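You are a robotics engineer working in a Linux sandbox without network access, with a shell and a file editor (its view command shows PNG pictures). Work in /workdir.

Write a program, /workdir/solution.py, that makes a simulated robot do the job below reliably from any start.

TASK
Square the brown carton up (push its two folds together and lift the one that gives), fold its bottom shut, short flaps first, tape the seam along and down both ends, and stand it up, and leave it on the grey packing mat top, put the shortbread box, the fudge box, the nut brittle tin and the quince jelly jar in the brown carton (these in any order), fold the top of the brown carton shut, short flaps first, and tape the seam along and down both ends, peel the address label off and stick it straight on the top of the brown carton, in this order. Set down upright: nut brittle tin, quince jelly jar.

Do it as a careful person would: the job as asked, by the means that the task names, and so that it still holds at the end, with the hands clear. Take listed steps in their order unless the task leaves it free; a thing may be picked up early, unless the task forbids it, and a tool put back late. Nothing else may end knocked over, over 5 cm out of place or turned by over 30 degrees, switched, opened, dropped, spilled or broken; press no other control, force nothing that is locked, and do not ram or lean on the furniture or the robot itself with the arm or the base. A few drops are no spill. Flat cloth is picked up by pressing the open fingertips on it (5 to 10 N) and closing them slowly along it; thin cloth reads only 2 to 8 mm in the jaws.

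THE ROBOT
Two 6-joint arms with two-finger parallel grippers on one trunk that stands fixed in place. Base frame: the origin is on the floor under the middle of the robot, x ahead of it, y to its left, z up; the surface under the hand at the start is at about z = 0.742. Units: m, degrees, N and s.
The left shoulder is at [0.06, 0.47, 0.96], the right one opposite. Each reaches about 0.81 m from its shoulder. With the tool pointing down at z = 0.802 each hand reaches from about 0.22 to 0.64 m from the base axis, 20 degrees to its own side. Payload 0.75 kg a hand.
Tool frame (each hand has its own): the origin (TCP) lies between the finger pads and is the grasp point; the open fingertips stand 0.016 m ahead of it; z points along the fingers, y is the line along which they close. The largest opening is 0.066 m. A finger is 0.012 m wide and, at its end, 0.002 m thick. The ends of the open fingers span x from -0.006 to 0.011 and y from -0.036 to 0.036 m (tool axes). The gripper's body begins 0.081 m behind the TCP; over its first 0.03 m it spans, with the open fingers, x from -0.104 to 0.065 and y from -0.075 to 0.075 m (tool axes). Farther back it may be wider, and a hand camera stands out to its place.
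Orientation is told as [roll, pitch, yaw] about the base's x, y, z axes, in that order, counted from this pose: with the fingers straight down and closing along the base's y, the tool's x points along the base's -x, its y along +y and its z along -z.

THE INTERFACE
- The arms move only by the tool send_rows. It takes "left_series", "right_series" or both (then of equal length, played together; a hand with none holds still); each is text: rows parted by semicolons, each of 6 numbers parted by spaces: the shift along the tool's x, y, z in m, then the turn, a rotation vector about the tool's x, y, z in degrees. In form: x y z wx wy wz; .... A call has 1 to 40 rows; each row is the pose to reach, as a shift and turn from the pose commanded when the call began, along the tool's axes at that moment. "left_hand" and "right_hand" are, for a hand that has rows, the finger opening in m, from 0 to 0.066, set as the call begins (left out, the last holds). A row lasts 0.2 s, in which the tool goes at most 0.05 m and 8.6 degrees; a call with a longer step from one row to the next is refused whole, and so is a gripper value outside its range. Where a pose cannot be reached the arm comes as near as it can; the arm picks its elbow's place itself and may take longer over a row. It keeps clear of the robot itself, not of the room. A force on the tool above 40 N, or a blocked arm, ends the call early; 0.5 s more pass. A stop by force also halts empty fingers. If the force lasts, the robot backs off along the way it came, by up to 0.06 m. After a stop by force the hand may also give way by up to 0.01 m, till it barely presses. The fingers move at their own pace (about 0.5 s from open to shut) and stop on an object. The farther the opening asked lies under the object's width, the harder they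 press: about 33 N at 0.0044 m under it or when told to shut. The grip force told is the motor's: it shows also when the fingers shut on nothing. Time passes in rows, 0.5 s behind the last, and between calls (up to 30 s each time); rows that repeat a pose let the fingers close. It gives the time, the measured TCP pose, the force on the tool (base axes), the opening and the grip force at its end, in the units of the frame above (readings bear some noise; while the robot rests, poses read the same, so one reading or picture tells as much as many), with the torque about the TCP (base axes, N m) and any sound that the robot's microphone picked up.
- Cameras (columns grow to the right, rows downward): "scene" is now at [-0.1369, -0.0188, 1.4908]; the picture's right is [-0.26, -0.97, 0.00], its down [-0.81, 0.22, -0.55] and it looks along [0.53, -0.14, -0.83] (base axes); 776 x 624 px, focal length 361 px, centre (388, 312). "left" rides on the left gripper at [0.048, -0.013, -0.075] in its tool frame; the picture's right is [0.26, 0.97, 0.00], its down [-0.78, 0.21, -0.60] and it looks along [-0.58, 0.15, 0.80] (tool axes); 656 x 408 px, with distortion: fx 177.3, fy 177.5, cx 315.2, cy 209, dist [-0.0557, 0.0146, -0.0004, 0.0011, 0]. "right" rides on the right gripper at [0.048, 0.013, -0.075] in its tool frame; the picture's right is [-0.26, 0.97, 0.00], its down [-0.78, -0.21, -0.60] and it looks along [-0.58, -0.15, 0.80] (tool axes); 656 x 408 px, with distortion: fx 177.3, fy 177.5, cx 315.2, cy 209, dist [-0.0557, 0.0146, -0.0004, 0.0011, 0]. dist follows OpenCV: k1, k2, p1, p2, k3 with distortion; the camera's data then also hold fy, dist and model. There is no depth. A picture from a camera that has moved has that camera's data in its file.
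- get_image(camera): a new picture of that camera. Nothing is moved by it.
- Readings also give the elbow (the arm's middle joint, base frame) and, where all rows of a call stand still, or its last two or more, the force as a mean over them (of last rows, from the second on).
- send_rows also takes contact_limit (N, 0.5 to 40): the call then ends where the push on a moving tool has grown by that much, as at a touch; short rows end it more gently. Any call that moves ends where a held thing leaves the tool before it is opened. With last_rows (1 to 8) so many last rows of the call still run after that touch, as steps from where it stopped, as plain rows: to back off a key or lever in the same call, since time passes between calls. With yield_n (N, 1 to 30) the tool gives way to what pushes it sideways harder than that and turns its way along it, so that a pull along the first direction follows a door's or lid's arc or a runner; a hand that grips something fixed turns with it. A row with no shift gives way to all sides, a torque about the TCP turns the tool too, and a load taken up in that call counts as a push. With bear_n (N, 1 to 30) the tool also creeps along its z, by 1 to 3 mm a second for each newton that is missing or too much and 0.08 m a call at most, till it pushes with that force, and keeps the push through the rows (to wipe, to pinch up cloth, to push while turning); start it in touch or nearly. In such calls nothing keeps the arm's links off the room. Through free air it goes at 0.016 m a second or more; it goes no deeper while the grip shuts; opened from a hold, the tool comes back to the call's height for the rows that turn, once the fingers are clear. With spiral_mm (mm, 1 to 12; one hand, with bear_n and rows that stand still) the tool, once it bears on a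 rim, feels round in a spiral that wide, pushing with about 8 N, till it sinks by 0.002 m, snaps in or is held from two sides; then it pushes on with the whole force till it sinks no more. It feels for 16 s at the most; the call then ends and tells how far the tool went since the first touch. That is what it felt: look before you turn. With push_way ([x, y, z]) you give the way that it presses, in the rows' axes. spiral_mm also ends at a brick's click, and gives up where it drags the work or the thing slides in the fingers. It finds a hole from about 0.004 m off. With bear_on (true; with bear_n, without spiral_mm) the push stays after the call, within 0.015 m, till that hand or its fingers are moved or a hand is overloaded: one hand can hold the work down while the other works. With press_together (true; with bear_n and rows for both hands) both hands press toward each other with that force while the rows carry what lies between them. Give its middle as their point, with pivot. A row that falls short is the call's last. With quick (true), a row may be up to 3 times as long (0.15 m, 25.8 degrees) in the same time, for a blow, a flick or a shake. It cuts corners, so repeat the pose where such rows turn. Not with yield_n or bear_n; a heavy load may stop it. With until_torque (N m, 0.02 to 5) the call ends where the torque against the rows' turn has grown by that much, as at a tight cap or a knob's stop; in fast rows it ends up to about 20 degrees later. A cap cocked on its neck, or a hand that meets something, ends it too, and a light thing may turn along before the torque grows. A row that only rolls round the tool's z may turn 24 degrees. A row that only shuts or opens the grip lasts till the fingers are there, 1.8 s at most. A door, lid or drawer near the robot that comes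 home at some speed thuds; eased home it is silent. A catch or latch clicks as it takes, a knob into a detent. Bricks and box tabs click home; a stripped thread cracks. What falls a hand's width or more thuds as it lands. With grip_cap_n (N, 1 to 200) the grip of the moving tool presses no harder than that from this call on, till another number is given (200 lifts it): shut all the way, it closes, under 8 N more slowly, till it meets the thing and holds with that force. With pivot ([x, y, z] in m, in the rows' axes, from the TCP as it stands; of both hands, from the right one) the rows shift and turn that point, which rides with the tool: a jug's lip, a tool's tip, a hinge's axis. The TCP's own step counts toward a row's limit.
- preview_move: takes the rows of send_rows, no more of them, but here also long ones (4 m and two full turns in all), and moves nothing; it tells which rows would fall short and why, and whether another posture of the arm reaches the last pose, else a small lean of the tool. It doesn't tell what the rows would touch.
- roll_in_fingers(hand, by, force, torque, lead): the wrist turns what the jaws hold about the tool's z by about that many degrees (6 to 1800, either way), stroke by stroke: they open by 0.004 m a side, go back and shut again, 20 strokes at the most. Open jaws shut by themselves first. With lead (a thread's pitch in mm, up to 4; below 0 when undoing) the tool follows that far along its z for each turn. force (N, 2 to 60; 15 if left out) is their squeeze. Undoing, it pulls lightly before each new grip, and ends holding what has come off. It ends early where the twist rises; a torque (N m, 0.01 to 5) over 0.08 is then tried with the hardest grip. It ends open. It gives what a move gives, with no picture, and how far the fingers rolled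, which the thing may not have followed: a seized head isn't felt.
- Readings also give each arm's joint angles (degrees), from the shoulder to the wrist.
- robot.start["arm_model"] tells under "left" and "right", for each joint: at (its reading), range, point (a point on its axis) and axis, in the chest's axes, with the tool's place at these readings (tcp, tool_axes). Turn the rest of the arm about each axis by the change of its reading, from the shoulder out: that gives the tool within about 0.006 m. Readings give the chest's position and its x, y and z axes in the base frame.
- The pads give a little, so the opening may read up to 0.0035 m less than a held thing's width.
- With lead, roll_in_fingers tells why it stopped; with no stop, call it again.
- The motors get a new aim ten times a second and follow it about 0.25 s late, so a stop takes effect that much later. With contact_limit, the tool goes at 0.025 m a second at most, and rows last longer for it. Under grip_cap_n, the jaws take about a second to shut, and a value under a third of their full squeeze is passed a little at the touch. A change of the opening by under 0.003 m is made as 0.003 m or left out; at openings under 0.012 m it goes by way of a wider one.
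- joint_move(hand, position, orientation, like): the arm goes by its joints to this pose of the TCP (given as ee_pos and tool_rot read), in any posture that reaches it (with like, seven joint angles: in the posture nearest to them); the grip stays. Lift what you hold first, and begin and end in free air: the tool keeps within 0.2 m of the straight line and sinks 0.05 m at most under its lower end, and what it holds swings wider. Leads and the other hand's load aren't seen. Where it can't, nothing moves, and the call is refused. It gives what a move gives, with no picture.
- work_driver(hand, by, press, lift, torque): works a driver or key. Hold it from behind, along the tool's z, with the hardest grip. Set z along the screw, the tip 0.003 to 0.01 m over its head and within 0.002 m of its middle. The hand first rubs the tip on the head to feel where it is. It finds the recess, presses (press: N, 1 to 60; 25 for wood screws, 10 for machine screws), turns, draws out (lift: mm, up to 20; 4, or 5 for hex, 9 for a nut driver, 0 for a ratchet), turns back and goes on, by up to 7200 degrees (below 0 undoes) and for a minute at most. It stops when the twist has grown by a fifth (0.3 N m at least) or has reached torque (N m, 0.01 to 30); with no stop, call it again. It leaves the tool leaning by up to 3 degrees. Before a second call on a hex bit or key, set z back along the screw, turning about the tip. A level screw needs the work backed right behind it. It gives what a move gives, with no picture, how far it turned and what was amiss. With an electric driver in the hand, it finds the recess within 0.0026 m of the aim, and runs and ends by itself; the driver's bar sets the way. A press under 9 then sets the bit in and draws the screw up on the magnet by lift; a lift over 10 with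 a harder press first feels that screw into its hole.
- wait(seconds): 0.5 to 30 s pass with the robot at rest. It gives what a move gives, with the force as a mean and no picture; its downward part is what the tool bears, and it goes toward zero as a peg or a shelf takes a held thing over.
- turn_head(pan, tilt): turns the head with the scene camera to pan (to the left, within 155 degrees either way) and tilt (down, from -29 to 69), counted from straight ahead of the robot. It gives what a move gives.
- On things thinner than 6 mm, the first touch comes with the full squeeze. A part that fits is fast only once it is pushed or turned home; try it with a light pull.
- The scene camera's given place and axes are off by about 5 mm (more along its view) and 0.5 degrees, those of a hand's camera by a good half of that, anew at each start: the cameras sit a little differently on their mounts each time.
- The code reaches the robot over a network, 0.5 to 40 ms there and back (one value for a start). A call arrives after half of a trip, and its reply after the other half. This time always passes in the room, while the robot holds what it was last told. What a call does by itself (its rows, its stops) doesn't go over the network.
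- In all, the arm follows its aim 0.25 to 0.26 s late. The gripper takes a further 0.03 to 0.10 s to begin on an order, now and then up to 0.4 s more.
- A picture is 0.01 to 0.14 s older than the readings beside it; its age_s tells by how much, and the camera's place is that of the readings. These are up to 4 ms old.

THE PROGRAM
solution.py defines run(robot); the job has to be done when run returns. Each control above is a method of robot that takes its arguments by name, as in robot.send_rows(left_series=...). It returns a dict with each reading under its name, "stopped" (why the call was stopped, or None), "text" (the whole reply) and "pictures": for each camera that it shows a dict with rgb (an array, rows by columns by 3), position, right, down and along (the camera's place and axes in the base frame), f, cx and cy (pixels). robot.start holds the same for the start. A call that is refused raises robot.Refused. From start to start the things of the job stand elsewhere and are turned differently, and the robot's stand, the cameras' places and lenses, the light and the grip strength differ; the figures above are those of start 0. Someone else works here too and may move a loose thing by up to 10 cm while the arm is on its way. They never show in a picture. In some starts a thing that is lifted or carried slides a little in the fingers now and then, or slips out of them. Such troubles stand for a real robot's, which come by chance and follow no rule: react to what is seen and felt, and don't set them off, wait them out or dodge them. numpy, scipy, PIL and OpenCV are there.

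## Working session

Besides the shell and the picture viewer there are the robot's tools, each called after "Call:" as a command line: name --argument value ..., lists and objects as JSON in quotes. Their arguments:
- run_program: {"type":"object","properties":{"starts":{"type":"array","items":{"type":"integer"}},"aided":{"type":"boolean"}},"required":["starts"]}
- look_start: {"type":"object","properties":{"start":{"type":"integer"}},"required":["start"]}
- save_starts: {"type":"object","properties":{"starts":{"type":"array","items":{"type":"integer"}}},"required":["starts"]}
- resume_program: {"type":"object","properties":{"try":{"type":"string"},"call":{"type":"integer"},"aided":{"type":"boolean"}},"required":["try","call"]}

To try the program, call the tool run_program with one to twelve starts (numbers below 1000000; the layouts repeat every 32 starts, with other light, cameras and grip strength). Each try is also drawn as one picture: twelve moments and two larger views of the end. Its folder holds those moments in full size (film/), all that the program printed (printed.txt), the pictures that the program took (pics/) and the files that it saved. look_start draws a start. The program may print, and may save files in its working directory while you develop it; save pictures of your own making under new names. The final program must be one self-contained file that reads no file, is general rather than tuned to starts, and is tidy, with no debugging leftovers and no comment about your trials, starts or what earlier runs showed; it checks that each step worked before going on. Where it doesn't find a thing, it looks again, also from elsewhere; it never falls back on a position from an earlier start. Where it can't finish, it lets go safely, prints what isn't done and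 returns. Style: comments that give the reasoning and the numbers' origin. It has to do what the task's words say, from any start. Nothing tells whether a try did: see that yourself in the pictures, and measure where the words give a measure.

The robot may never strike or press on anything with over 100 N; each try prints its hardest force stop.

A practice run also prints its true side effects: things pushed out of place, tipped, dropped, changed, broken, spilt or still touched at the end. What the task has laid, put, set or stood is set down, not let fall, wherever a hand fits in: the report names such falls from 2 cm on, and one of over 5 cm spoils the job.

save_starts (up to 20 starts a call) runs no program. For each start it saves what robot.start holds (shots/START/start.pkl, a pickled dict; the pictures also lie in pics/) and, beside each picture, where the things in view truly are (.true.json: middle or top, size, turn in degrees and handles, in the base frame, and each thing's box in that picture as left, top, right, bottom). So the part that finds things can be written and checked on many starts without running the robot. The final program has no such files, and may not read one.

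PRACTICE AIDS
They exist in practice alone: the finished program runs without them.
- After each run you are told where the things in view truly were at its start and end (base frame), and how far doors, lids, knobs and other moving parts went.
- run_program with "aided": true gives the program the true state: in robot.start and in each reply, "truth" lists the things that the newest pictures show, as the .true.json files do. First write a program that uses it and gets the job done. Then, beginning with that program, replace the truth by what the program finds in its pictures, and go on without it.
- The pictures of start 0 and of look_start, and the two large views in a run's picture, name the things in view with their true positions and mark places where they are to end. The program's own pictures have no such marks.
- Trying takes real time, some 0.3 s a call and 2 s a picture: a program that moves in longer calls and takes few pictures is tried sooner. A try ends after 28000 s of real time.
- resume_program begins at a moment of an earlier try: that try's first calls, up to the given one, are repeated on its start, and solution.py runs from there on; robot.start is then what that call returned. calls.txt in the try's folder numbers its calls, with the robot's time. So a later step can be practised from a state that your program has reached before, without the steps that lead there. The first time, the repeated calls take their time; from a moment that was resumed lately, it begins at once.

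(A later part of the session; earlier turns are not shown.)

```bash
cd /workdir; cat dev/pack.py dev/main.py
```

```text
# ---------------------------------------------------------------- packing

def transfer(thing, over, target, pick, drop, tilt, roll, lean):
    """The hand's route, with the thing's foot as high as `over` on the way; up there the fingers may lean more."""
    start, end = thing.grasp(pick, tilt, roll), target.grasp(drop, tilt, roll)
    up = [(raised(pose, over - at.foot[2])[0], aim(azimuth, tilt + lean, roll)) for pose, at, azimuth in ((start, thing, pick), (end, target, drop))]
    return [up[0], raised(start, 0.05), start, raised(start, 0.05), *up, raised(end, 0.07), end, raised(end, 0.07), up[1]]


# The heights to clear (the goods, the carton's flaps), and the fingers' tilts to try.
INTO_CARTON, ON_TABLE = ([0.91], (8, 0, 16, 24)), ((0.825, 0.93), (8, 20, 32, 45))


def plan_move(b, hand, thing, targets, heights, tilts):
    """A plan that takes a thing to one of these places; None if there is none."""
    obstacles = [b.carton, *b.around(thing.name), *contents(b)]

    def fits(pose, opening):
        return (overreach(hand, *pose) < 0 and finger_room([pose], opening, obstacles) > 0.003
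                and rate_route(hand, [pose], obstacles, least=3)[1] is not None)

    def options():
        for tilt, roll in product(tilts, (0, 180)):
            picks = [a for a in thing.azimuths(hand) if fits(thing.grasp(a, tilt, roll), 0.066)]
            for target in targets if picks else ():
                drops = [a for a in target.azimuths(hand) if fits(target.grasp(a, tilt, roll), thing.size[1] + 0.006)]
                yield from product([thing], heights, [target], picks[:2], drops[:2], [tilt], [roll], (0, 18))

    try:
        return choose(hand, transfer, options(), obstacles, 8, 1)
    except NoWay:
        return None


def move_thing(b, hand, plan):
    thing, over, target, pick, *posture = plan.option
    log('move', hand, thing.name, thing.foot, target.foot, pick, posture)
    b.begin(hand, plan)
    b.move(hand, raised(plan.route[1], 0.02), jaws=0.066)
    found = recheck(b, hand, thing)
    route = transfer(found, over, target, pick + found.yaw - thing.yaw, *posture)
    b.move(hand, raised(route[2], 0.035))
    b.settle(hand); show(b, 'above', thing)
    recheck(b, hand, found, 0.5)
    b.move(hand, route[2], step=0.015)
    b.grip(hand, 0.0); show(b, 'grip', thing)

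    def lower(rest):
        """Down until the thing stands; how far above `rest` that is."""
        b.settle(hand); show(b, 'over', thing)
        b.move(hand, raised(rest, 0.02), step=0.015)
        for _ in range(2):  # the joints' friction may pass for a touch once
            b.move(hand, raised(rest, -0.004), step=0.004, contact_limit=10); show(b, 'down', thing)
            above = b.pose(hand)[0][2] - rest[0][2]
            if above < 0.005:
                break
        return above

    if not grips(b, hand, thing):
        raise Stuck("the %s hand missed the %s" % (hand, thing.name))
    b.holding = b.things.pop(thing.name)
    try:
        b.move(hand, *route[3:7], step=0.025)
        if lower(route[7]) > 0.012:
            raise Stuck("the %s does not go down into its place" % thing.name)
    except Stuck:
        if grips(b, hand, thing):
            b.move(hand, raised(b.goal(hand), max(0, route[4][0][2] - b.goal(hand)[0][2])), route[4], route[3], step=0.025)
            lower(route[2])
            raise
        print("The %s slipped from the fingers." % thing.name)
        if np.linalg.norm((b.pose(hand)[0] - route[7][0])[:2]) > 0.02:
            raise
    b.holding = None
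    b.grip(hand, thing.size[1] + 0.007)
    b.move(hand, *route[8:], step=0.02); show(b, 'free', thing)
    return target


def slot(carton, name, count):
    """The place in the carton for the first or second box or can.

    The cans stand on the bare floor between the short flaps; the boxes lie across on those flaps, which slope by 11 degrees.
    """
    yaw = wrap(carton.yaw, 180)
    x, y, floor, lean = (((0, -0.026, BOARD, 0), (0, 0.038, BOARD, 0)) if blank(name).round
                         else ((0.066, 0, 2 * BOARD, -11), (-0.066, 0, 2 * BOARD, 11)))[count]
    return Thing(name, *(carton.centre + rz(yaw) @ vec(x, y, 0))[:2], yaw + 90, MAT + floor, lean)


def contents(b):
    return [slot(b.carton, name, count) for name, count in b.packed.items()]


def free_slots(b, name):
    taken = [count for other, count in b.packed.items() if blank(other).round == blank(name).round]
    return {slot(b.carton, name, count): count for count in (0, 1) if count not in taken}


def free_spots(b, thing):
    """Places on the table for a thing, clear of all else and of the edges (0.19 before and 0.45 left of the mat's middle)."""
    spots = [thing.at(x, y, heading(vec(x, y, 0) - SHOULDER["right"]) + turned)
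             for x in b.mat[0] + np.arange(-0.145, 0.2, 0.02) for y in b.mat[1] + np.arange(0, 0.42, 0.02)
             for turned in ((0,) if thing.round else (15, 45, -15, -60))]
    solids = [b.carton, *b.around(thing.name)]
    return [spot for spot in spots if spot.rim()[:, 0].min() > b.mat[0] - 0.185 and spot.rim()[:, 1].max() < b.mat[1] + 0.44
            and all(solid(spot.rim() + z * EZ).min() > 0.018 for solid in solids for z in (0.01, 0.11, 0.15))]


def set_down(b, thing, spots):
    """Bring a thing to the first of these spots that a hand can get it to; False if there is none."""
    for spot, hand in ((spot, hand) for spot in spots for hand in HANDS):
        if plan := plan_move(b, hand, thing, [spot], *ON_TABLE):
            b.things[thing.name] = move_thing(b, hand, plan)
            park(b, hand)
            see_things(b, thing.name)
            return True
    return False


def move_aside(b, thing, harmless=bool):
    """Bring a thing to the left of the mat, the farther the better."""
    spots = [spot for spot in free_spots(b, thing) if spot.foot[1] > b.mat[1] + 0.24 and spot.foot[0] < b.mat[0] + 0.1]
    set_down(b, thing, filter(harmless, sorted(spots, key=lambda spot: -spot.foot[1])))


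def pack_one(b):
    """One thing goes into the carton, or to a spot from which the right hand can take it there."""
    loose = [whereabouts(b, name) for name in GOODS if name not in b.packed]
    # The boxes go in first: the taller cans would leave the fingers no room beside them.
    due = [thing for thing in loose if not thing.round] or loose
    for thing, hand in product(due, ("right", "left")):
        slots = free_slots(b, thing.name)
        if plan := plan_move(b, hand, thing, slots, *INTO_CARTON):
            b.packed[thing.name] = slots[move_thing(b, hand, plan)]
            b.expected, b.mishaps = b.carton, 0
            return finish(b)
    crowding = [thing for thing in loose if thing not in due and min(box(thing.rim()).min() for box in due) < 0.03]
    for thing in due + crowding:
        spots = sorted(free_spots(b, thing), key=lambda spot: np.linalg.norm(spot.foot[:2] - (0.2, 0)))[:40]
        if set_down(b, thing, (spot for spot in spots if plan_move(b, "right", spot, free_slots(b, thing.name), *INTO_CARTON))):
            return None
    raise NoWay("no hand can bring the %s to the carton" % due[0].name)


# ---------------------------------------------------------------- the label

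BITE = 0.012  # how far the fingertips reach over the label's end


def label_grip(yaw, slope, turned, side):
    """Tool axes for pinching a label's end that points along `yaw` and `slope` downward; the fingers cross it by `turned`."""
    return rz(yaw) @ ry(slope) @ edgewise(turned, 90, side)


def peeling(feeder, steepest, turned, least, side):
    """The left hand pinches the overhanging end and lifts it at 45 degrees; the fingers slope with it as far as the wrist can."""
    along = flat(feeder.yaw)
    bar = feeder.label() - (LABEL[0] / 2 - OVERHANG) * along

    def at(peeled, angle):
        free = OVERHANG - BITE + peeled
        point = bar + (peeled - free * cos(angle)) * along + free * sin(angle) * EZ
        return put(point, label_grip(feeder.yaw, np.clip(angle, least, steepest), turned, side), fingertip())
    start = at(0, 0)
    return ([raised(backed(start, 0.05), 0.06), backed(start, 0.04), start, at(0, 20)]
            + [at(peeled, min(45, 25 + 1000 * peeled)) for peeled in np.arange(0.01, 0.111, 0.02)] + [raised(at(0.11, 45), 0.04)])


def label_spot(carton):
    """On the lid's left half, lengthwise."""
    top, seam = carton.lid()
    return top + 0.03 * np.cross(seam, EZ), seam


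def plan_sticking(b, turned, side):
    """The label is lowered free end first, and the right hand dabs it on before the left lets go."""
    middle, seam = label_spot(b.carton)
    free = LABEL[0] - BITE

    def lay_the_label(slope):
        def at(angle):
            point = middle + (free * cos(angle) - LABEL[0] / 2) * seam + (free * sin(angle) + 0.003) * EZ
            return put(point, label_grip(heading(-seam), slope - 0.3 * angle, turned, side), fingertip())
        return [raised(at(28), 0.05)] + [at(angle) for angle in (28, 22, 15, 8, 0)] + [backed(at(0), 0.04), raised(backed(at(0), 0.06), 0.08)]

    return {"left": b.choose("left", lay_the_label, product((28, 22, 34)), [b.carton], enough=8), "right": plan_dabbing(b)}


def plan_dabbing(b):
    middle, seam = label_spot(b.carton)

    def dab_the_label(turned, tilt, roll):
        R = aim(heading(-seam) + 90 - turned, tilt, roll)
        return [put(middle + s * seam + z * EZ, R, fingertip()) for s in (-0.045, 0.045) for z in (0.1, 0)]
    return b.choose("right", dab_the_label, product((0, 15, -15), (25, 40), (0, 180)), [b.carton], enough=8)


def plan_peeling(b):
    options = product([whereabouts(b, "label feeder")], (45, 30, 18), (0, -20, 20), (12, 17), (1, -1))
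    return choose("left", peeling, options, [b.carton, *b.around()], enough=5)


def whiteness(b, points):
    """How white (-0.5 to 1) the head sees these points."""
    view = look(b)
    share = sample(likeness(view, tints(view, b.mat), WHITE), view.project(points)).mean(); note('white', b, view, share)
    return share


def peel_label(b, plan):
    feeder, *posture = plan.option
    b.begin("left", plan)
    b.grip("left", 0.066)
    feeder = recheck(b, "left", feeder)
    route = peeling(feeder, *posture)
    b.move("left", route[1], jaws=0.03)
    b.settle("left")
    b.move("left", route[2], step=0.01)
    b.settle("left"); show(b, 'astride', 'address label')
    b.grip("left", 0.0)
    b.move("left", *route[3:-2], step=0.005, swing=3)
    b.pinch = posture[1], posture[3]
    b.move("left", *route[-2:], step=0.005, swing=3); show(b, 'peeled', 'address label')
    park(b, "left")
    if whiteness(b, feeder.patches(None)[0]) > 0.4:
        b.pinch = None
        raise Stuck("the label is still on the feeder")


def dab(b, plan, *spots):
    middle, seam = label_spot(b.carton)
    for s in spots:
        pose = put(middle + s * seam, plan.route[0][1], fingertip())
        b.move("right", raised(pose, 0.012), jaws=0.04)
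        b.move("right", pose, pushing(pose, -8 * EZ), step=0.005)
        b.move("right", raised(pose, 0.012))


def lay_label(b, plans):
    route = plans["left"].route
    take_positions(b, plans, b.carton)
    b.settle("left"); show(b, 'over', 'address label')
    b.move("left", *route[1:4], step=0.005)
    b.pinch, b.label_laid = None, True
    b.move("left", *route[4:6], step=0.005); show(b, 'laid', 'address label')
    dab(b, plans["right"], -0.04, -0.02)
    b.grip("left", 0.008)
    b.move("left", route[6], step=0.006)
    b.move("left", route[7])


# ---------------------------------------------------------------- the job
# Each stage starts from what was last seen, so it can simply be run again after a mishap.
# The places and turns that are tried first are those where both wrists have the most room.

def survey(b):
    if b.mat is None:
        calibrate(b)
    b.carton = lying(*b.mat[:2], -90, 2)
    b.expected = see_carton(b, *[b.carton.moved(*b.mat[:2], yaw) for yaw in (-115, -65)])
    see_things(b, *SIZES)
    for name in SIZES:
        whereabouts(b, name)
    b.gun_home = b.things["tape gun"]


def clear_the_mat(b):
    """Goods before or behind the mat would be out of reach behind the standing carton, and those close beside it in its way."""
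    spread_out = on_end(0.45, -0.14, -20, legs=0).folded(-54, 0, 1, 2, 3)

    def harmless(thing):
        return thing.foot[1] > b.mat[1] + 0.2 and gap_to(thing, [spread_out]) > 0.012

    for name in GOODS:
        if not harmless(whereabouts(b, name)):
            move_aside(b, b.things[name], harmless)


def on_its_flaps(b):
    return places(b, on_end(0, 0, -90, 90), 0.46, -0.13, (-95, -105, -115))


def open_up(b):
    def plan_standing_up(trial):
        return plan_carry(supposing(trial, opened(trial.carton)), on_end(0.45, min(-0.16, trial.carton.centre[1]), -110, 90), [2], ["right"])

    for _ in range(4):
        if b.carton.skew > 80:
            return
        place = best_place(b, [b.carton] + places(b, b.carton, 0.48, -0.13, (-110, -102, -118, -94)), plan_opening, plan_standing_up)
        if place.is_near(b.carton, 0.015, 5):
            open_flat(b)
        else:
            drag_flat(b, place)
    if b.carton.skew < 80:
        raise Stuck("the carton does not stay square")


def stand_on_flaps(b):
    if not b.carton.upright:
        place = best_place(b, [place.but(skew=b.carton.skew) for place in on_its_flaps(b)], plan_short_folds, lambda trial: plan_carry(b, trial.carton, [2]))
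        carry(b, place, plan_carry(b, place, [2]))
    if not b.carton.upright:
        raise Stuck("the carton does not stand")


def short_flaps(b):
    if b.carton.flaps[[1, 3]].min() < 50:
        slide(b, best_place(b, [b.carton] + places(b, b.carton, 0.46, -0.1, (-90, -100, -80)), plan_short_folds))
        fold_short_flaps(b)
    if b.carton.flaps[[1, 3]].min() < 50:
        raise Stuck("a short flap still stands open")


def steer_for(b, options, *planners):
    steer(b, best_place(b, options, *planners, lambda trial: {} if trial.carton is b.carton else plan_steering(b, trial.carton)))


def plan_taping_when_shut(b):
    return {"left": plan_hold(b), **plan_taping(supposing(b, b.carton.folded(90, 0, 1, 2, 3)))}


def hold_for_taping(b):
    steer_for(b, [b.carton] + places(b, b.carton, 0.45, -0.14, (-36, -44, -30)), plan_taping_when_shut)
    return hold_shut(b, plan_hold(b))


def tape_down(b, helping):
    """Tape the held end and check the strip. A second strip need only turn each corner, and after a third the job goes on."""
    b.carton = b.carton.folded(90, 0, 1, 2, 3)
    if see_carton(b).flaps[[0, 2]].min() < 75:
        raise Stuck("a long flap is not held down")
    shut = b.carton = b.expected = b.carton.folded(90, 0, 1, 2, 3)
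    tape_seam(b, helping)
    b.carton = shut.but(strips=shut.strips + 1)
    bare = bare_spots(b)
    if sum(normal[2] for _, normal in bare) > 7:
        b.carton, b.expected = shut.but(strips=0), shut.folded(45, 0, 2).but(strips=0)
        raise Stuck("the tape does not hold the flaps")
    b.expected = b.carton
    if b.carton.strips < 3 and any(b.carton.strips < 2 or point[2] > shut.lid()[0][2] - 0.02 for point, _ in bare):
        raise Stuck("the strip of tape has a gap")
    if bare:
        print("The tape may be short in places.")


def shut_bottom(b):
    ready_gun(b)
    if b.carton.flaps[[0, 2]].min() < 42:
        planners = [plan_long_folds, plan_taping_when_shut, lambda trial: plan_crease(trial, 1), lambda trial: plan_crease(trial, 3)]
        place = best_place(b, [b.carton] + places(b, b.carton, 0.45, -0.11, (-32, -38, -24)), *planners)
        slide(b, place, (0, 2))
        for i in (1, 3):
            if b.carton.flaps[i] < 92 and b.carton.flaps[[0, 2]].max() < 25:
                crease(b, i)
        slide(b, best_place(b, [b.carton, b.carton.moved(*place.centre[:2], place.yaw)], *planners[:2]), (0, 2))
        fold_long_flaps(b)
    if b.carton.flaps[[0, 2]].min() < 40:
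        raise Stuck("a long flap still stands open")
    tape_down(b, hold_for_taping(b))


def shut_top(b):
    ready_gun(b)
    if b.carton.flaps[[0, 2]].min() > 75:
        return tape_down(b, hold_for_taping(b))
    slide(b, best_place(b, [b.carton] + places(b, b.carton, 0.45, -0.14, (-36, -30, -40)), plan_closing, plan_taping_when_shut), (0, 2))
    return tape_down(b, close_top(b))


def turn_over(b):
    if b.carton.upright and b.carton.flaps[0] > 45:
        steer_for(b, [b.carton] + places(b, b.carton, 0.45, -0.11, (-12, -5, -20)), plan_tumble)
        tumble(b)
    if not b.carton.upright:
        if b.carton.flaps[0] > 45:
            b.carton = b.expected = b.carton.from_other_end()
        flaps = [i for i in range(4) if b.carton.wall(i)[2][2] > -0.5]
        standing = b.carton.but(R=turn(90 * np.cross(b.carton.R[:, 2], EZ)) @ b.carton.R).grounded()
        place = best_place(b, places(b, standing, 0.45, -0.13, (-20, -30, -10)), lambda trial: plan_carry(b, trial.carton, flaps),
                           lambda trial: plan_spreading(trial, (1, 3)))
        carry(b, place, plan_carry(b, place, flaps))
    if not b.carton.upright or b.carton.flaps[0] > 45:
        raise Stuck("the carton does not stand on its bottom")


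def spread_flaps(b):
    for flaps in ((1, 3), (0, 2)):
        if b.carton.flaps[list(flaps)].max() > -30:
            slide(b, best_place(b, [b.carton] + places(b, b.carton, 0.45, -0.13, (-20, -30, -10)), lambda trial: plan_spreading(trial, flaps)))
            spread(b, flaps)


def pack(b):
    if not b.packed:
        slide(b, b.carton.moved(b.mat[0] - 0.01, np.clip(-0.25, b.mat[1] - 0.095, b.mat[1] + 0.095), -15))
    see_things(b, *[name for name in GOODS if name not in b.packed])
    for _ in range(4 * len(GOODS)):
        if len(b.packed) == len(GOODS):
            snap(b, 'packed', 'scene')
            return
        pack_one(b)
    raise Stuck("the goods do not get into the carton")


def on_mat(b, carton, margin=0.0):
    corners = np.array([carton.corner(i) for i in range(4)]) - (*b.mat[:2], 0)
    return (np.abs(corners @ rz(b.mat[2]))[:, :2] < MAT_HALF - BOARD - margin).all()


def label(b):
    def plan_labelling(trial):
        plans = plan_sticking(trial, *(b.pinch or peel.option[2::2]))
        return {**plans, "left": plans["left"]._replace(room=plans["left"].room - 3)}  # the label needs room too

    if not b.label_laid and not b.pinch:
        peel = plan_peeling(b)
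        options = [b.carton] + places(b, b.carton, b.mat[0], -0.13, (-25, -15, -35))
        steer_for(b, sorted(options, key=lambda place: not on_mat(b, place)), plan_labelling, lambda trial: {"left": plan_peeling(trial)})
        peel_label(b, plan_peeling(b))
    plans = {"right": plan_dabbing(b)}
    if b.pinch:
        plans = plan_sticking(b, *b.pinch)
        lay_label(b, plans)
    else:
        take_positions(b, plans, b.carton)
    dab(b, plans["right"], 0, 0.022, 0.045)
    b.shift("right", 0.1 * EZ)
    park(b, "right")
    finish(b); show(b, 'stuck', 'address label')
    middle, seam = label_spot(b.carton)
    if whiteness(b, middle + np.array([s * seam + y * np.cross(seam, EZ) for s in np.linspace(-0.045, 0.045, 7) for y in (-0.03, 0.03)])) < 0.3:
        raise Stuck("the label is not on the lid")


def tidy_up(b):
    if not on_mat(b, b.carton):
        options = places(b, b.carton, *b.mat[:2] + (0, 0.06), b.carton.yaw + vec(0, 10, -10))
        steer_for(b, [place for place in options if on_mat(b, place, 0.008)])
    see_things(b, "tape gun")
    gun = whereabouts(b, "tape gun")
    if np.linalg.norm(gun.foot - b.gun_home.foot) > 0.015 or abs(wrap(gun.yaw - b.gun_home.yaw)) > 10:
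        shift_gun(b, b.gun_home)
    park(b, *HANDS)
    if not on_mat(b, b.carton):
        raise Stuck("the carton is not all on the mat")


STAGES = (("find everything", survey), ("make room", clear_the_mat), ("square the carton up", open_up),
          ("stand it bottom up", stand_on_flaps),
          ("fold the bottom's short flaps", short_flaps), ("shut and tape the bottom", shut_bottom),
          ("stand it on its bottom", turn_over), ("open its top", spread_flaps), ("pack the goods", pack),
          ("fold the top's short flaps", short_flaps), ("shut and tape the top", shut_top),
          ("stick the label on", label), ("tidy up", tidy_up))


GOES = 6


def recover(b):
    withdraw(b)
    if b.carton:
        expected = b.expected or b.carton
        b.expected = see_carton(b, expected, b.carton.but(flaps=(b.carton.flaps + expected.flaps) / 2))
        see_things(b, *[name for name in SIZES if name not in b.packed])


def work_at(b, what, stage):
    """Several goes at a stage, each after a fresh look at everything; whether one of them worked."""
    b.mishaps = 0
    while b.mishaps < GOES:
        try:
            if b.mishaps:
                recover(b)
            stage(b)
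            return True
        except (Stuck, b.robot.Refused) as trouble:
            print("Could not %s: %s." % (what, trouble)); log('STUCK', b.robot.n, what, str(trouble)[:150]); snap(b, 'stuck', 'scene')
            b.mishaps += 1
    return False


def run(robot):
    b = Body(robot)
    for done, (what, stage) in enumerate(STAGES):
        if not work_at(b, what, stage):
            print("Not done: %s." % ", ".join(what for what, _ in STAGES[done:]))
            try:
                withdraw(b)
            except (Stuck, robot.Refused) as trouble:
                print("The arms stay where they are: %s." % trouble)
            return
    print("The carton is packed, taped and labelled.")
```

```bash
cd /workdir; cat dev/carton.py; cat dev/dbgrun.py
```

```text
# ---------------------------------------------------------------- the carton

LONG, SHORT, FLAP, BOARD, SLOT = 0.22, 0.15, 0.075, 0.004, 0.002
HINGE = (0.051, 0.047)  # long and short flaps hinge this far from the walls' middle


CUBE = np.array(list(product((-1, 1), repeat=3)))


def vertices(middles, axes, halves):
    """The eight corners of each of some blocks."""
    return middles[:, None] + (CUBE * halves[:, None]) @ axes.transpose(0, 2, 1)


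class Carton:
    """Where the carton is and how it is folded.

    Its x runs along a long wall and its z toward the end that is being worked on. Walls 0 to 3
    go round z, the long ones first and third; `skew` is the angle inside corner 0. Flap angles
    (0 straight, 90 shut) are listed for the +z end, then for the other end. `strips` counts the
    strips of tape on the +z end.
    """

    def __init__(self, centre, R, skew=90.0, flaps=np.zeros(8), strips=0):
        self.centre, self.R, self.skew, self.flaps, self.strips = vec(*centre), R, skew, vec(*flaps), strips

    def but(self, **changes):
        return Carton(**{**vars(self), **changes})

    @property
    def yaw(self):
        return heading(self.R[:, 0])

    @property
    def upright(self):
        return self.R[2, 2] > 0.9

    def corner(self, i):
        along, across = ((-1, -1), (1, -1), (1, 1), (-1, 1))[i % 4]
        return self.centre + self.R @ (along * LONG * EX + across * SHORT * flat(self.skew)) / 2

    def wall(self, i):
        """Middle of the wall's inner face, its direction and its outward normal."""
        a, b = self.corner(i), self.corner(i + 1)
        return (a + b) / 2, unit(b - a), np.cross(unit(b - a), self.R[:, 2])

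    def flap(self, i, angle=None):
        """Middle of the hinge, the way from there to the free edge, and the outer face's normal."""
        middle, _, out = self.wall(i)
        end = self.R[:, 2] * (1 if i < 4 else -1)
        angle = self.flaps[i] if angle is None else angle
        return (middle + end * HINGE[i % 2] + out * BOARD / 2,
                end * cos(angle) - out * sin(angle), out * cos(angle) + end * sin(angle))

    def boards(self):
        """Middles, axes and half sizes of the four walls and the eight flaps."""
        along = np.array([EX, flat(self.skew), -EX, -flat(self.skew)] * 3)
        out = along[:, [1, 0, 2]] * (1, -1, 0)
        end = np.repeat([EZ, EZ, -EZ], 4, axis=0)
        angle = np.radians(np.r_[np.zeros(4), self.flaps])[:, None]
        way, normal = end * np.cos(angle) - out * np.sin(angle), out * np.cos(angle) + end * np.sin(angle)
        length, hinge = np.tile((LONG, SHORT), 6), np.tile(HINGE, 6)
        middles = (out * BOARD - np.roll(along * length[:, None], -1, axis=0)) / 2
        middles[4:] += (end * hinge[:, None] + way * FLAP / 2)[4:]
        halves = np.column_stack([length / 2, hinge, np.full(12, BOARD / 2)])
        halves[4:, 0] -= SLOT
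        halves[4:, 1] = FLAP / 2
        return self.centre + middles @ self.R.T, self.R @ np.stack([along, way, normal], axis=2), halves

    def lowest(self):
        return vertices(*self.boards())[..., 2].min()

    def grounded(self):
        return self.but(centre=self.centre + (MAT - self.lowest()) * EZ)

    def folded(self, angle, *which):
        return self.but(flaps=[angle if i in which else now for i, now in enumerate(self.flaps)])

    def moved(self, x, y, yaw):
        """The carton elsewhere; a half turn makes no odds to it, so it turns the short way."""
        return self.but(centre=(x, y, self.centre[2]), R=rz(wrap(yaw - self.yaw, 180)) @ self.R)

    def from_other_end(self):
        """The same carton, with its z toward the other end."""
        return Carton(self.centre, self.R @ rx(180), 180 - self.skew, self.flaps[[6, 5, 4, 7, 2, 1, 0, 3]])

    def is_near(self, other, distance, angle):
        return np.linalg.norm(self.centre - other.centre) < distance and np.linalg.norm(turn_between(self.R, other.R)) < angle

    def lid(self):
        """The middle of the shut end's outside, and the way along its seam toward the robot."""
        return self.centre + (HINGE[0] + BOARD / 2) * EZ, self.R[:, 0] * -np.sign(self.R[0, 0])

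    def side_of(self, flaps, hand):
        """Which of these flaps faces this hand's side."""
        return max(flaps, key=lambda i: self.wall(i)[2] @ (EY if hand == "left" else -EY))

    def __call__(self, points):
        """The carton as an obstacle."""
        return np.min([outside(*(np.abs((points - middle) @ axes) - half).T)
                       for middle, axes, half in zip(*self.boards())], axis=0)


def lying(x, y, yaw, skew):
    """The carton on a long wall, x along `yaw` and its z to the right of that."""
    return Carton((x, y, MAT + BOARD + SHORT * sin(skew) / 2), rz(yaw) @ rx(90), skew)


def on_end(x, y, yaw, skew=90.0, legs=FLAP):
    """The carton with its z up, standing on its lower flaps' edges or (legs=0) on a shut end."""
    return Carton((x, y, MAT + max(legs, BOARD / 2) + HINGE[0]), rz(yaw), skew, [0] * 4 + [0 if legs else 90] * 4)


_best_place = best_place
def best_place(b, options, *planners):
    def quiet(planner):
        def f(trial):
            PLANNING[0] += 1
            try: return planner(trial)
            finally: PLANNING[0] -= 1
        return f
    t = time.time(); r = _best_place(b, options, *[quiet(p) for p in planners])
    if time.time() - t > 10: log('slow planning %.0f' % (time.time() - t))
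    return r
if FAKE:
    def calibrate(b): b.mat = vec(*true_mat()[:2], 0); park(b, *HANDS)
    def see_carton(b, *others):
        if not b.gun_home:
            i = static()['brown carton inside']; b.carton = lying(*(vec(*i['top']) + rz(i['yaw']) @ vec(0.075, 0.045, 0))[:2], i['yaw'], 2); log(brief(b.carton))
        return b.carton
    def see_things(b, *names):
        for k in names:
            if k not in b.things: b.things[k] = true_thing(k)
    def recheck(b, hand, thing, share=1): return thing
    def still_there(b): return True
    def whiteness(b, points): return 1.0 * b.label_laid
    def look(b, *a, **k): return None
    def bare_spots(b): peer_at(b, *tape_spots(b.carton)[0]); peer_at(b, *tape_spots(b.carton)[2]); peer_at(b, *tape_spots(b.carton)[9]); return []
    def see_hold(b, hold): return hold
STAGE = [0]; GOES = 4
_finish = finish
def finish(b):
    _finish(b)
    if not FAKE: mark(b, STAGE[0], '--- sub')
def mark(b, k, tag='=== MARK'):
    b.wait(0.5); log(tag, k, STAGES[k][0] if k < len(STAGES) and tag[0] == '=' else '', 'call', call_no(), 't %.0f' % b.now['time_s'], 'real %.0f' % (time.time() - T0))
    pickle.dump(dict(t=b.now['time_s'], p=b.now['left_ee_pos'] + b.now['right_ee_pos'], n=call_no(), k=k, last=freeze(LAST[0]), body=freeze({n: v for n, v in vars(b).items() if n not in ('robot', 'now')})), open('mark_%d.pkl' % k if tag[0] == '=' else 'mark_%d_%d.pkl' % (k, call_no()), 'wb'))
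def run(robot):
    b = Body(Spy(robot)); first = 0
    if b.now['time_s'] > 0.5 or os.environ.get('MARK'):
        def cost(f):
            m = pickle.load(open(f, 'rb'))
            return abs(m['t'] - b.now['time_s']) / 3 + 200 * np.abs(vec(*m['p']) - vec(*b.now['left_ee_pos'], *b.now['right_ee_pos'])).max() if 'body' in m else 1e9
        f = os.environ.get('MARK') or min(sorted(glob.glob('/workdir/runs/*_start%d/mark_*.pkl' % start_no()))[::-1], key=cost); m = pickle.load(open(f, 'rb'))
        vars(b).update(thaw(m['body'])); OFFSET[0] = m['n']; LAST[0] = thaw(m['last']); first = m['k']; log('resumed', f, cost(f))
        if FAKE:
            for h in HANDS: robot.cmd[h] = b.arm[h].command; robot.q[h] = b.arm[h].q
            b.wait(1)
    for k in range(first, min(UNTIL, len(STAGES))):
        STAGE[0] = k
        try:
            if not work_at(b, *STAGES[k]): log('GAVE UP'); return
        except Exception: log('CRASH', traceback.format_exc()); raise
        mark(b, k + 1)
```

```bash
cd /workdir; cat dev/dbg.py | cut -c1-260; cat tmp/ed.py; cat tmp/V.py | cut -c1-220
```

```text
import time, pickle, os, glob, json, traceback
np.set_printoptions(precision=4, suppress=True, linewidth=200)
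_log = open('log.txt', 'w', buffering=1)
def log(*a): print(*[(np.round(x, 4) if isinstance(x, (np.ndarray, float)) else x) for x in a], file=_log)
def why(hand, poses, obstacles, q):
    poses = [p[:2] for p in poses]
    poses = poses[:1] + [pose for a, b in zip(poses, poses[1:]) for pose in between(a, b, steps_between(a, b, 0.05, 12))]; L = []
    for k, pose in enumerate(poses):
        n = solve_joints(hand, *pose, q)
        m = np.minimum(n - JOINT_LOW, JOINT_HIGH - n); L += [(m.min(), 'q%d' % (m.argmin() + 1), k), (35 - np.abs(n - q).max(), 'step', k), (abs(n[4]) - 4 if n[4] * q[4] > 0 else -2.5, 'singular', k)]; q = n
        for j, o in enumerate((table, *obstacles)):
            d = o(outline(*pose)); L += [(1000 * d.min(), 'obst%d pt%s' % (j, GRIPPER[d.argmin()].round(2)), k), (1000 * (o((pose[0] - pose[1][:, 2] * 0.2)[None])[0] - 0.06), 'wrist obst%d' % j, k)]
    L += [(1000 * finger_room(poses, 0.06, [o]), 'finger ' + o.name, 0) for o in obstacles if isinstance(o, Thing)]
    v = min(L); return '<- %s at %d/%d' % (v[1], v[2], len(poses))
QUIET = {'transfer'}; TRUTH = {'n': 0}; FAKE = bool(os.environ.get('FAKE')); PLANNING = [0]; OFFSET = [0]; SPY = []; T0 = time.time()
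def call_no(): return OFFSET[0] + SPY[0].n
def ints(v): return '[' + ' '.join('%.0f' % (x + 1e-3) for x in np.ravel(v)) + ']'
def brief(c): return 'c%s yaw%.0f zt%.0f sk%.0f f%s' % (ints(1000 * c.centre), c.yaw, math.degrees(math.acos(np.clip(c.R[2, 2], -1, 1))), c.skew, ints(c.flaps))
def off(b): return np.r_[b.mat[:2] - true_mat()[:2], 0]
def keep(kind, b, view, *data):
    os.makedirs('views', exist_ok=True)
    pickle.dump(dict(kind=kind, png=cv2.imencode('.png', np.uint8(view.rgb[:, :, ::-1]))[1], free=np.packbits(view.free > 0), pose=view.pose, focal=view.focal, middle=view.middle,
                     mat=b.mat, off=off(b), data=freeze(data), truth={k: v for k, v in TRUTH.items() if k == 'n' or v['n'] == TRUTH['n']}, carton=freeze(b.carton)),
                open('views/%04d_%s.pkl' % (call_no(), kind), 'wb'))
def true_thing(k):
    x = TRUTH.get({'tape gun': 'red tape gun'}.get(k, k))
    if k == 'label feeder': x = TRUTH.get('address label'); return x and Feeder(k, *(vec(*x['centre']) + .026 * flat(x['yaw'] + 90))[:2], x['yaw'] + 90)
    if k == 'tape gun': return x and Gun(k, *(vec(*x['centre']) + rz(x['yaw']) @ vec(.0375, .009, 0))[:2], x['yaw'])
    return x and Thing(k, *x['centre'][:2], x['yaw'])
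def terr(b, t):
    x = true_thing(t.name); return 'err%s' % ints(np.r_[1000 * (t.foot - x.foot - off(b))[:2], 0 if len(t.yaws()) == 1 else wrap(t.yaw - x.yaw, 180)]) if x else ''
def note(*a):
    k = a[0]
    if k == 'choose':
        if a[2] not in QUIET and not PLANNING[0]: log(a[1][0], a[2], 'room %.0f' % a[3][0], a[3][1] and [x for x in a[3][1] if not isinstance(x, Thing)], None if a[3][2] is None else ints(a[3][2]), why(a[1], a[4](*a[3][1]), a[5], a[3][2]) if a[3][2] is not Non
    elif k == 'calibration': log('mat', a[2], 'scene', a[3], 'kept', len(a[5]), 'of', len(a[1][3]), *['\n%s %s' % (h, a[4][h].round(3)) for h in HANDS])
    elif k == 'glide': print(a[1][2], end=' ', file=_log)
    elif k == 'jump':
        if a[2] > 1 or a[4] < 0.01: log('jump', a[1], a[2], '%.3f %.3f' % a[3:])
    elif k in ('shot', 'adjust'): pass
    elif k == 'place': log('PLACE', 'room %.0f' % a[4][0], a[4][1] and 'nr %d %s' % (a[3].index(a[4][1]), brief(a[4][1])))
    elif k == 'carton':
        b, view, guesses, c, shown = a[1:]; t = true_box() if len(TRUTH) > 1 else None; e = ''
        if t: t = like(t, c); e = 'err%s f%s' % (ints(np.r_[1000 * (c.centre - t.centre - off(b)), turn_between(t.R, c.R) @ t.R[2], c.skew - t.skew]), ints((c.flaps - t.flaps)[:4]))
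        log('#%d SEE' % call_no(), brief(c), 'shown %.2f' % shown, e); keep(k, b, view, guesses, c, shown, t)
    elif k in ('thing', 'recheck'):
        b, view, t, score = a[1:]; log('#%d' % call_no(), k, t.name, ints(np.r_[1000 * t.foot[:2], t.yaw]), 'score %.2f' % score, terr(b, t)); keep(k + '_' + t.name[:3], b, view, t, score)
    elif k == 'tape':
        b, view, cam, c, bare = a[1:]; log('#%d TAPE' % call_no(), cam, ''.join('.' if any(np.allclose(p[0], q[0]) for q in bare) else '#' for p in tape_spots(c))); keep('tape_' + cam, b, view, c)
    elif k == 'white': log('#%d white' % call_no(), a[3]); keep(k, a[1], a[2])
    elif k == 'hold':
        b, view, hold, match = a[1:]; HOLD[:] = hold, match, true_hold(b, hold); keep(k, b, view, *HOLD)
    elif k == 'station':
        b, c, hold, st = a[1:]; top, seam = c.lid(); o = []
        for h in HOLD[0], HOLD[2]:
            if h:
                g = placed(b.pose('right'), relative(h, (np.zeros(3), np.eye(3)))); r = g[0] + g[1] @ ROLLER - top
                o += [ints([1000 * r @ seam, 1000 * r @ np.cross(seam, EZ), 1000 * r[2], math.degrees(math.atan2(-g[1][2, 0], -g[1][:, 0] @ seam)), math.degrees(g[1][2, 2])])]
        log('#%d st' % call_no(), ints(vec(*st) * (1000, 1000, 1, 1, 1)), *o, 'm%.2f' % HOLD[1], 'F' + ints(b.force('right')), ' '.join(HEARD)); HEARD.clear()
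    else: log(*a)
HOLD = [None, 0, None]; HEARD = []
def true_hold(b, hold):
    g = TRUTH.get('red tape gun')
    if not g or g['n'] != TRUTH['n']: return None
    prior = placed(b.pose('right'), relative(hold, (np.zeros(3), np.eye(3)))); c, h = vec(*g['centre']) + off(b), vec(*g['handles'][0]) + off(b)
    def res(w):
        R = turn(w) @ prior[1]
        return np.r_[1000 * (R @ vec(0.0938, 0.0169, 0) - (c - h)), wrap(heading(R[:, 0]) - g['yaw']) * math.hypot(*R[:2, 0]), math.degrees(math.acos(np.clip(R[2, 2], -1, 1))) - g['tilt'], 0.05 * w]
    R = turn(least_squares(res, np.zeros(3)).x) @ prior[1]
    return relative((c + R @ vec(0.0375, 0.009, 0), R), b.pose('right'))
class Spy:
    def __init__(s, r): s.r = r; s.start = r.start; s.Refused = r.Refused; s.n = 0; s.note(r.start); SPY.append(s)
    def note(s, rep):
        t = rep.get('truth') or []
        if isinstance(t, dict): t = t['things']
        for x in t: TRUTH[x['name']] = dict(x, n=s.n)
        TRUTH['n'] = s.n
    def __getattr__(s, name):
        def f(**k):
            rep = getattr(s.r, name)(**k); s.n += 1; s.note(rep)
            if rep.get('stopped'): log('STOP', call_no(), rep['stopped'][:110])
            for l in rep['text'].split('\n'):
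                if l.startswith('heard: ') and ('rip' in l or 'snap' in l): HEARD.append(l[7:])
                elif l and l != 'taken' and 'joints allow' not in l and 'stops so far' not in l and not l.startswith(('stopped in', 'time_s', 'left_', 'right_', 'chest', 'head pan')): log('TEXT', call_no(), l[:160])
            return rep
        return f
def snap(b, name, *cams):
    for cam in () if FAKE or b.mat is None else cams: keep(name + '_' + cam, b, look(b, cam))
    if HEARD: log('heard', *HEARD); HEARD.clear()
SIDES = ('front', 'right', 'back', 'left'); LAST = [None]
def true_box(T=None):
    """carton frame: x A->B, y front->back, z toward the BOTTOM end"""
    T = T or TRUTH; n = T['n']; pts = []; skew = LAST[0].skew if LAST[0] else 2.0; flaps = LAST[0].flaps.copy() if LAST[0] else np.zeros(8)
    fresh = {k: x for k, x in T.items() if k != 'n' and x['n'] == n}
    for i, s in enumerate(SIDES):
        x = fresh.get('brown carton %s wall' % s)
        if x: skew = 180 - x['now'] if s == 'back' else x['now']
    m = Carton((0, 0, 0), np.eye(3), skew)
    for i, s in enumerate(SIDES):
        x = fresh.get('brown carton %s wall' % s if i else 'brown carton')
        if x: pts.append((m.wall(i)[0] + 0.002 * m.wall(i)[2], x['centre']))
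        for j, e in ((i, 'bottom'), (i + 4, 'top')):
            x = fresh.get('brown carton %s %s flap' % (s, e))
            if x:
                flaps[j] = x['now']; h, d, _ = m.flap(j, x['now']); pts += [(h, x['pivot']), (h + d * 0.0375, x['centre']), (h + m.wall(i)[1] * (0.1 if j > 3 else -0.1), vec(*x['pivot']) + 0.1 * vec(*x['axis']))]
    if len(pts) < 3: return LAST[0]
    a, c = (np.array(v, float) for v in zip(*pts)); R = Rotation.align_vectors(c - c.mean(0), a - a.mean(0))[0].as_matrix()
    LAST[0] = Carton(c.mean(0) - R @ a.mean(0), R, skew, flaps); return LAST[0]
def flipped(c):
    return Carton(c.centre, c.R @ rx(180), 180 - c.skew, c.flaps[[6, 5, 4, 7, 2, 1, 0, 3]])
def half_turned(c):
    return Carton(c.centre, c.R @ rz(180), c.skew, c.flaps[[2, 3, 0, 1, 6, 7, 4, 5]])
def like(c, prior):
    return max((c, flipped(c), half_turned(c), half_turned(flipped(c))), key=lambda k: np.trace(k.R.T @ prior.R))
def show(b, tag='', thing=None):
    if FAKE: return
    o = []; c = true_box() if len(TRUTH) > 1 else None
    if c and not thing: o.append(brief(like(c, b.carton)))
    x = TRUTH.get(getattr(thing, 'name', thing))
    if x and x['n'] == TRUTH['n']: o.append('%s y%.0f t%s' % (ints(1000 * vec(*x['centre'])), x['yaw'], x.get('tilt')))
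    log('#%d' % call_no(), tag, *o, '|', *['%s e%s F%s w%.0f' % (h[0], ints(b.lag(h) * 1000), ints(b.force(h)), 1000 * b.opening(h)) for h in HANDS if np.linalg.norm(b.goal(h)[0] - PARK[h][0]) > 0.02])
def start_no():
    return int(os.environ.get('FAKE') or os.getcwd().split('start')[-1].split('_')[0])
_static = {}
def static():
    if not _static: _static.update({t['name']: t for f in sorted(glob.glob('/workdir/shots/%d/pics/*.true.json' % (start_no() % 32))) for t in json.load(open(f))['things']})
    return _static
def true_mat(): return vec(*static()['grey packing mat top']['top'])
def freeze(v):
    if isinstance(v, (Carton, Thing, Arm)): return ('@', type(v).__name__, dict(vars(v)))
    if isinstance(v, dict): return {k: freeze(x) for k, x in v.items()}
    if isinstance(v, (list, tuple)): return type(v)(freeze(x) for x in v)
    return v
def thaw(v):
    if isinstance(v, tuple) and len(v) == 3 and isinstance(v[0], str) and v[0] == '@': o = object.__new__(globals()[v[1]]); vars(o).update(v[2]); return o
    if isinstance(v, dict): return {k: thaw(x) for k, x in v.items()}
    if isinstance(v, (list, tuple)): return type(v)(thaw(x) for x in v)
    return v
def ed(f, *pairs):
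    p = '/workdir/dev/%s.py' % f; s = open(p).read()
    for a, c in zip(pairs[::2], pairs[1::2]):
        assert s.count(a) == 1, (f, s.count(a), a[:80]); s = s.replace(a, c)
    open(p, 'w').write(s)
def redef(f, name, text):
    """replace the top-level def `name`"""
    import re
    p = '/workdir/dev/%s.py' % f; s = open(p).read()
    m = re.search(r'^def %s\(.*?(?=^\n\n\S|\Z)' % name, s, re.S | re.M); assert m, name
    open(p, 'w').write(s[:m.start()] + text.strip('\n') + '\n' + s[m.end():])
import os, sys, glob
os.makedirs('/workdir/tmp/v', exist_ok=True); CWD = os.getcwd(); os.chdir('/workdir/tmp/v')
for _f in 'base carton see find thing dbg steps pack main'.split() + os.environ.get('EXTRA', '').split():
    exec(compile(open('/workdir/dev/%s.py' % _f).read(), _f, 'exec'))
os.chdir('/workdir')
def load(f):
    d = pickle.load(open(f, 'rb')); v = object.__new__(View)
    v.rgb = np.float32(cv2.imdecode(d['png'], 1)[:, :, ::-1]); v.pose, v.focal, v.middle = d['pose'], d['focal'], d['middle']
    v.free = np.float32(np.unpackbits(d['free'])[:v.rgb.shape[0] * v.rgb.shape[1]].reshape(v.rgb.shape[:2]))
    d['data'] = thaw(d['data']); d['carton'] = thaw(d['carton']); return v, d
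def picture(v, box=None, scale=2, cartons=(), points=()):
    im = cv2.resize(np.uint8(v.rgb[:, :, ::-1]), None, fx=scale, fy=scale, interpolation=cv2.INTER_CUBIC)
    for c, col in zip(cartons, ((0, 255, 0), (255, 0, 255), (255, 255, 0))):
        for p in v.project(seen_edges(c.boards(), v.pose[0])[0]): cv2.circle(im, tuple(np.int32((p + .5) * scale).tolist()), 1, col, -1)
    for p in points: cv2.circle(im, tuple(np.int32((v.project(p) + .5) * scale).tolist()), 1, (255, 0, 0), -1)
    return im if box is None else im[int(box[1] * scale):int(box[3] * scale), int(box[0] * scale):int(box[2] * scale)]
def sheet(ims, cols, names=None, out='/workdir/tmp/m.png'):
    h, w = max(i.shape[0] for i in ims), max(i.shape[1] for i in ims); S = np.zeros((h * -(-len(ims) // cols), w * cols, 3), np.uint8)
    for k, i in enumerate(ims):
        y, x = k // cols * h, k % cols * w; S[y:y + i.shape[0], x:x + i.shape[1]] = i
        if names: cv2.putText(S, str(names[k]), (x + 3, y + 14), 0, .5, (0, 0, 0), 3); cv2.putText(S, str(names[k]), (x + 3, y + 14), 0, .5, (255, 255, 255), 1)
    cv2.imwrite(out, S)
if __name__ == '__main__':
    fs = [f for p in sys.argv[1:] for f in sorted(glob.glob('/workdir/runs/' + p))]; ims = []
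    for f in fs:
        v, d = load(f); ims.append(picture(v, (230, 130, 680, 420), 1.4) if v.rgb.shape[1] > 700 else picture(v, None, 0.96))
    sheet(ims, 2 if len(ims) > 1 else 1, [f.split('runs/')[1].replace('views/', '') for f in fs])
```

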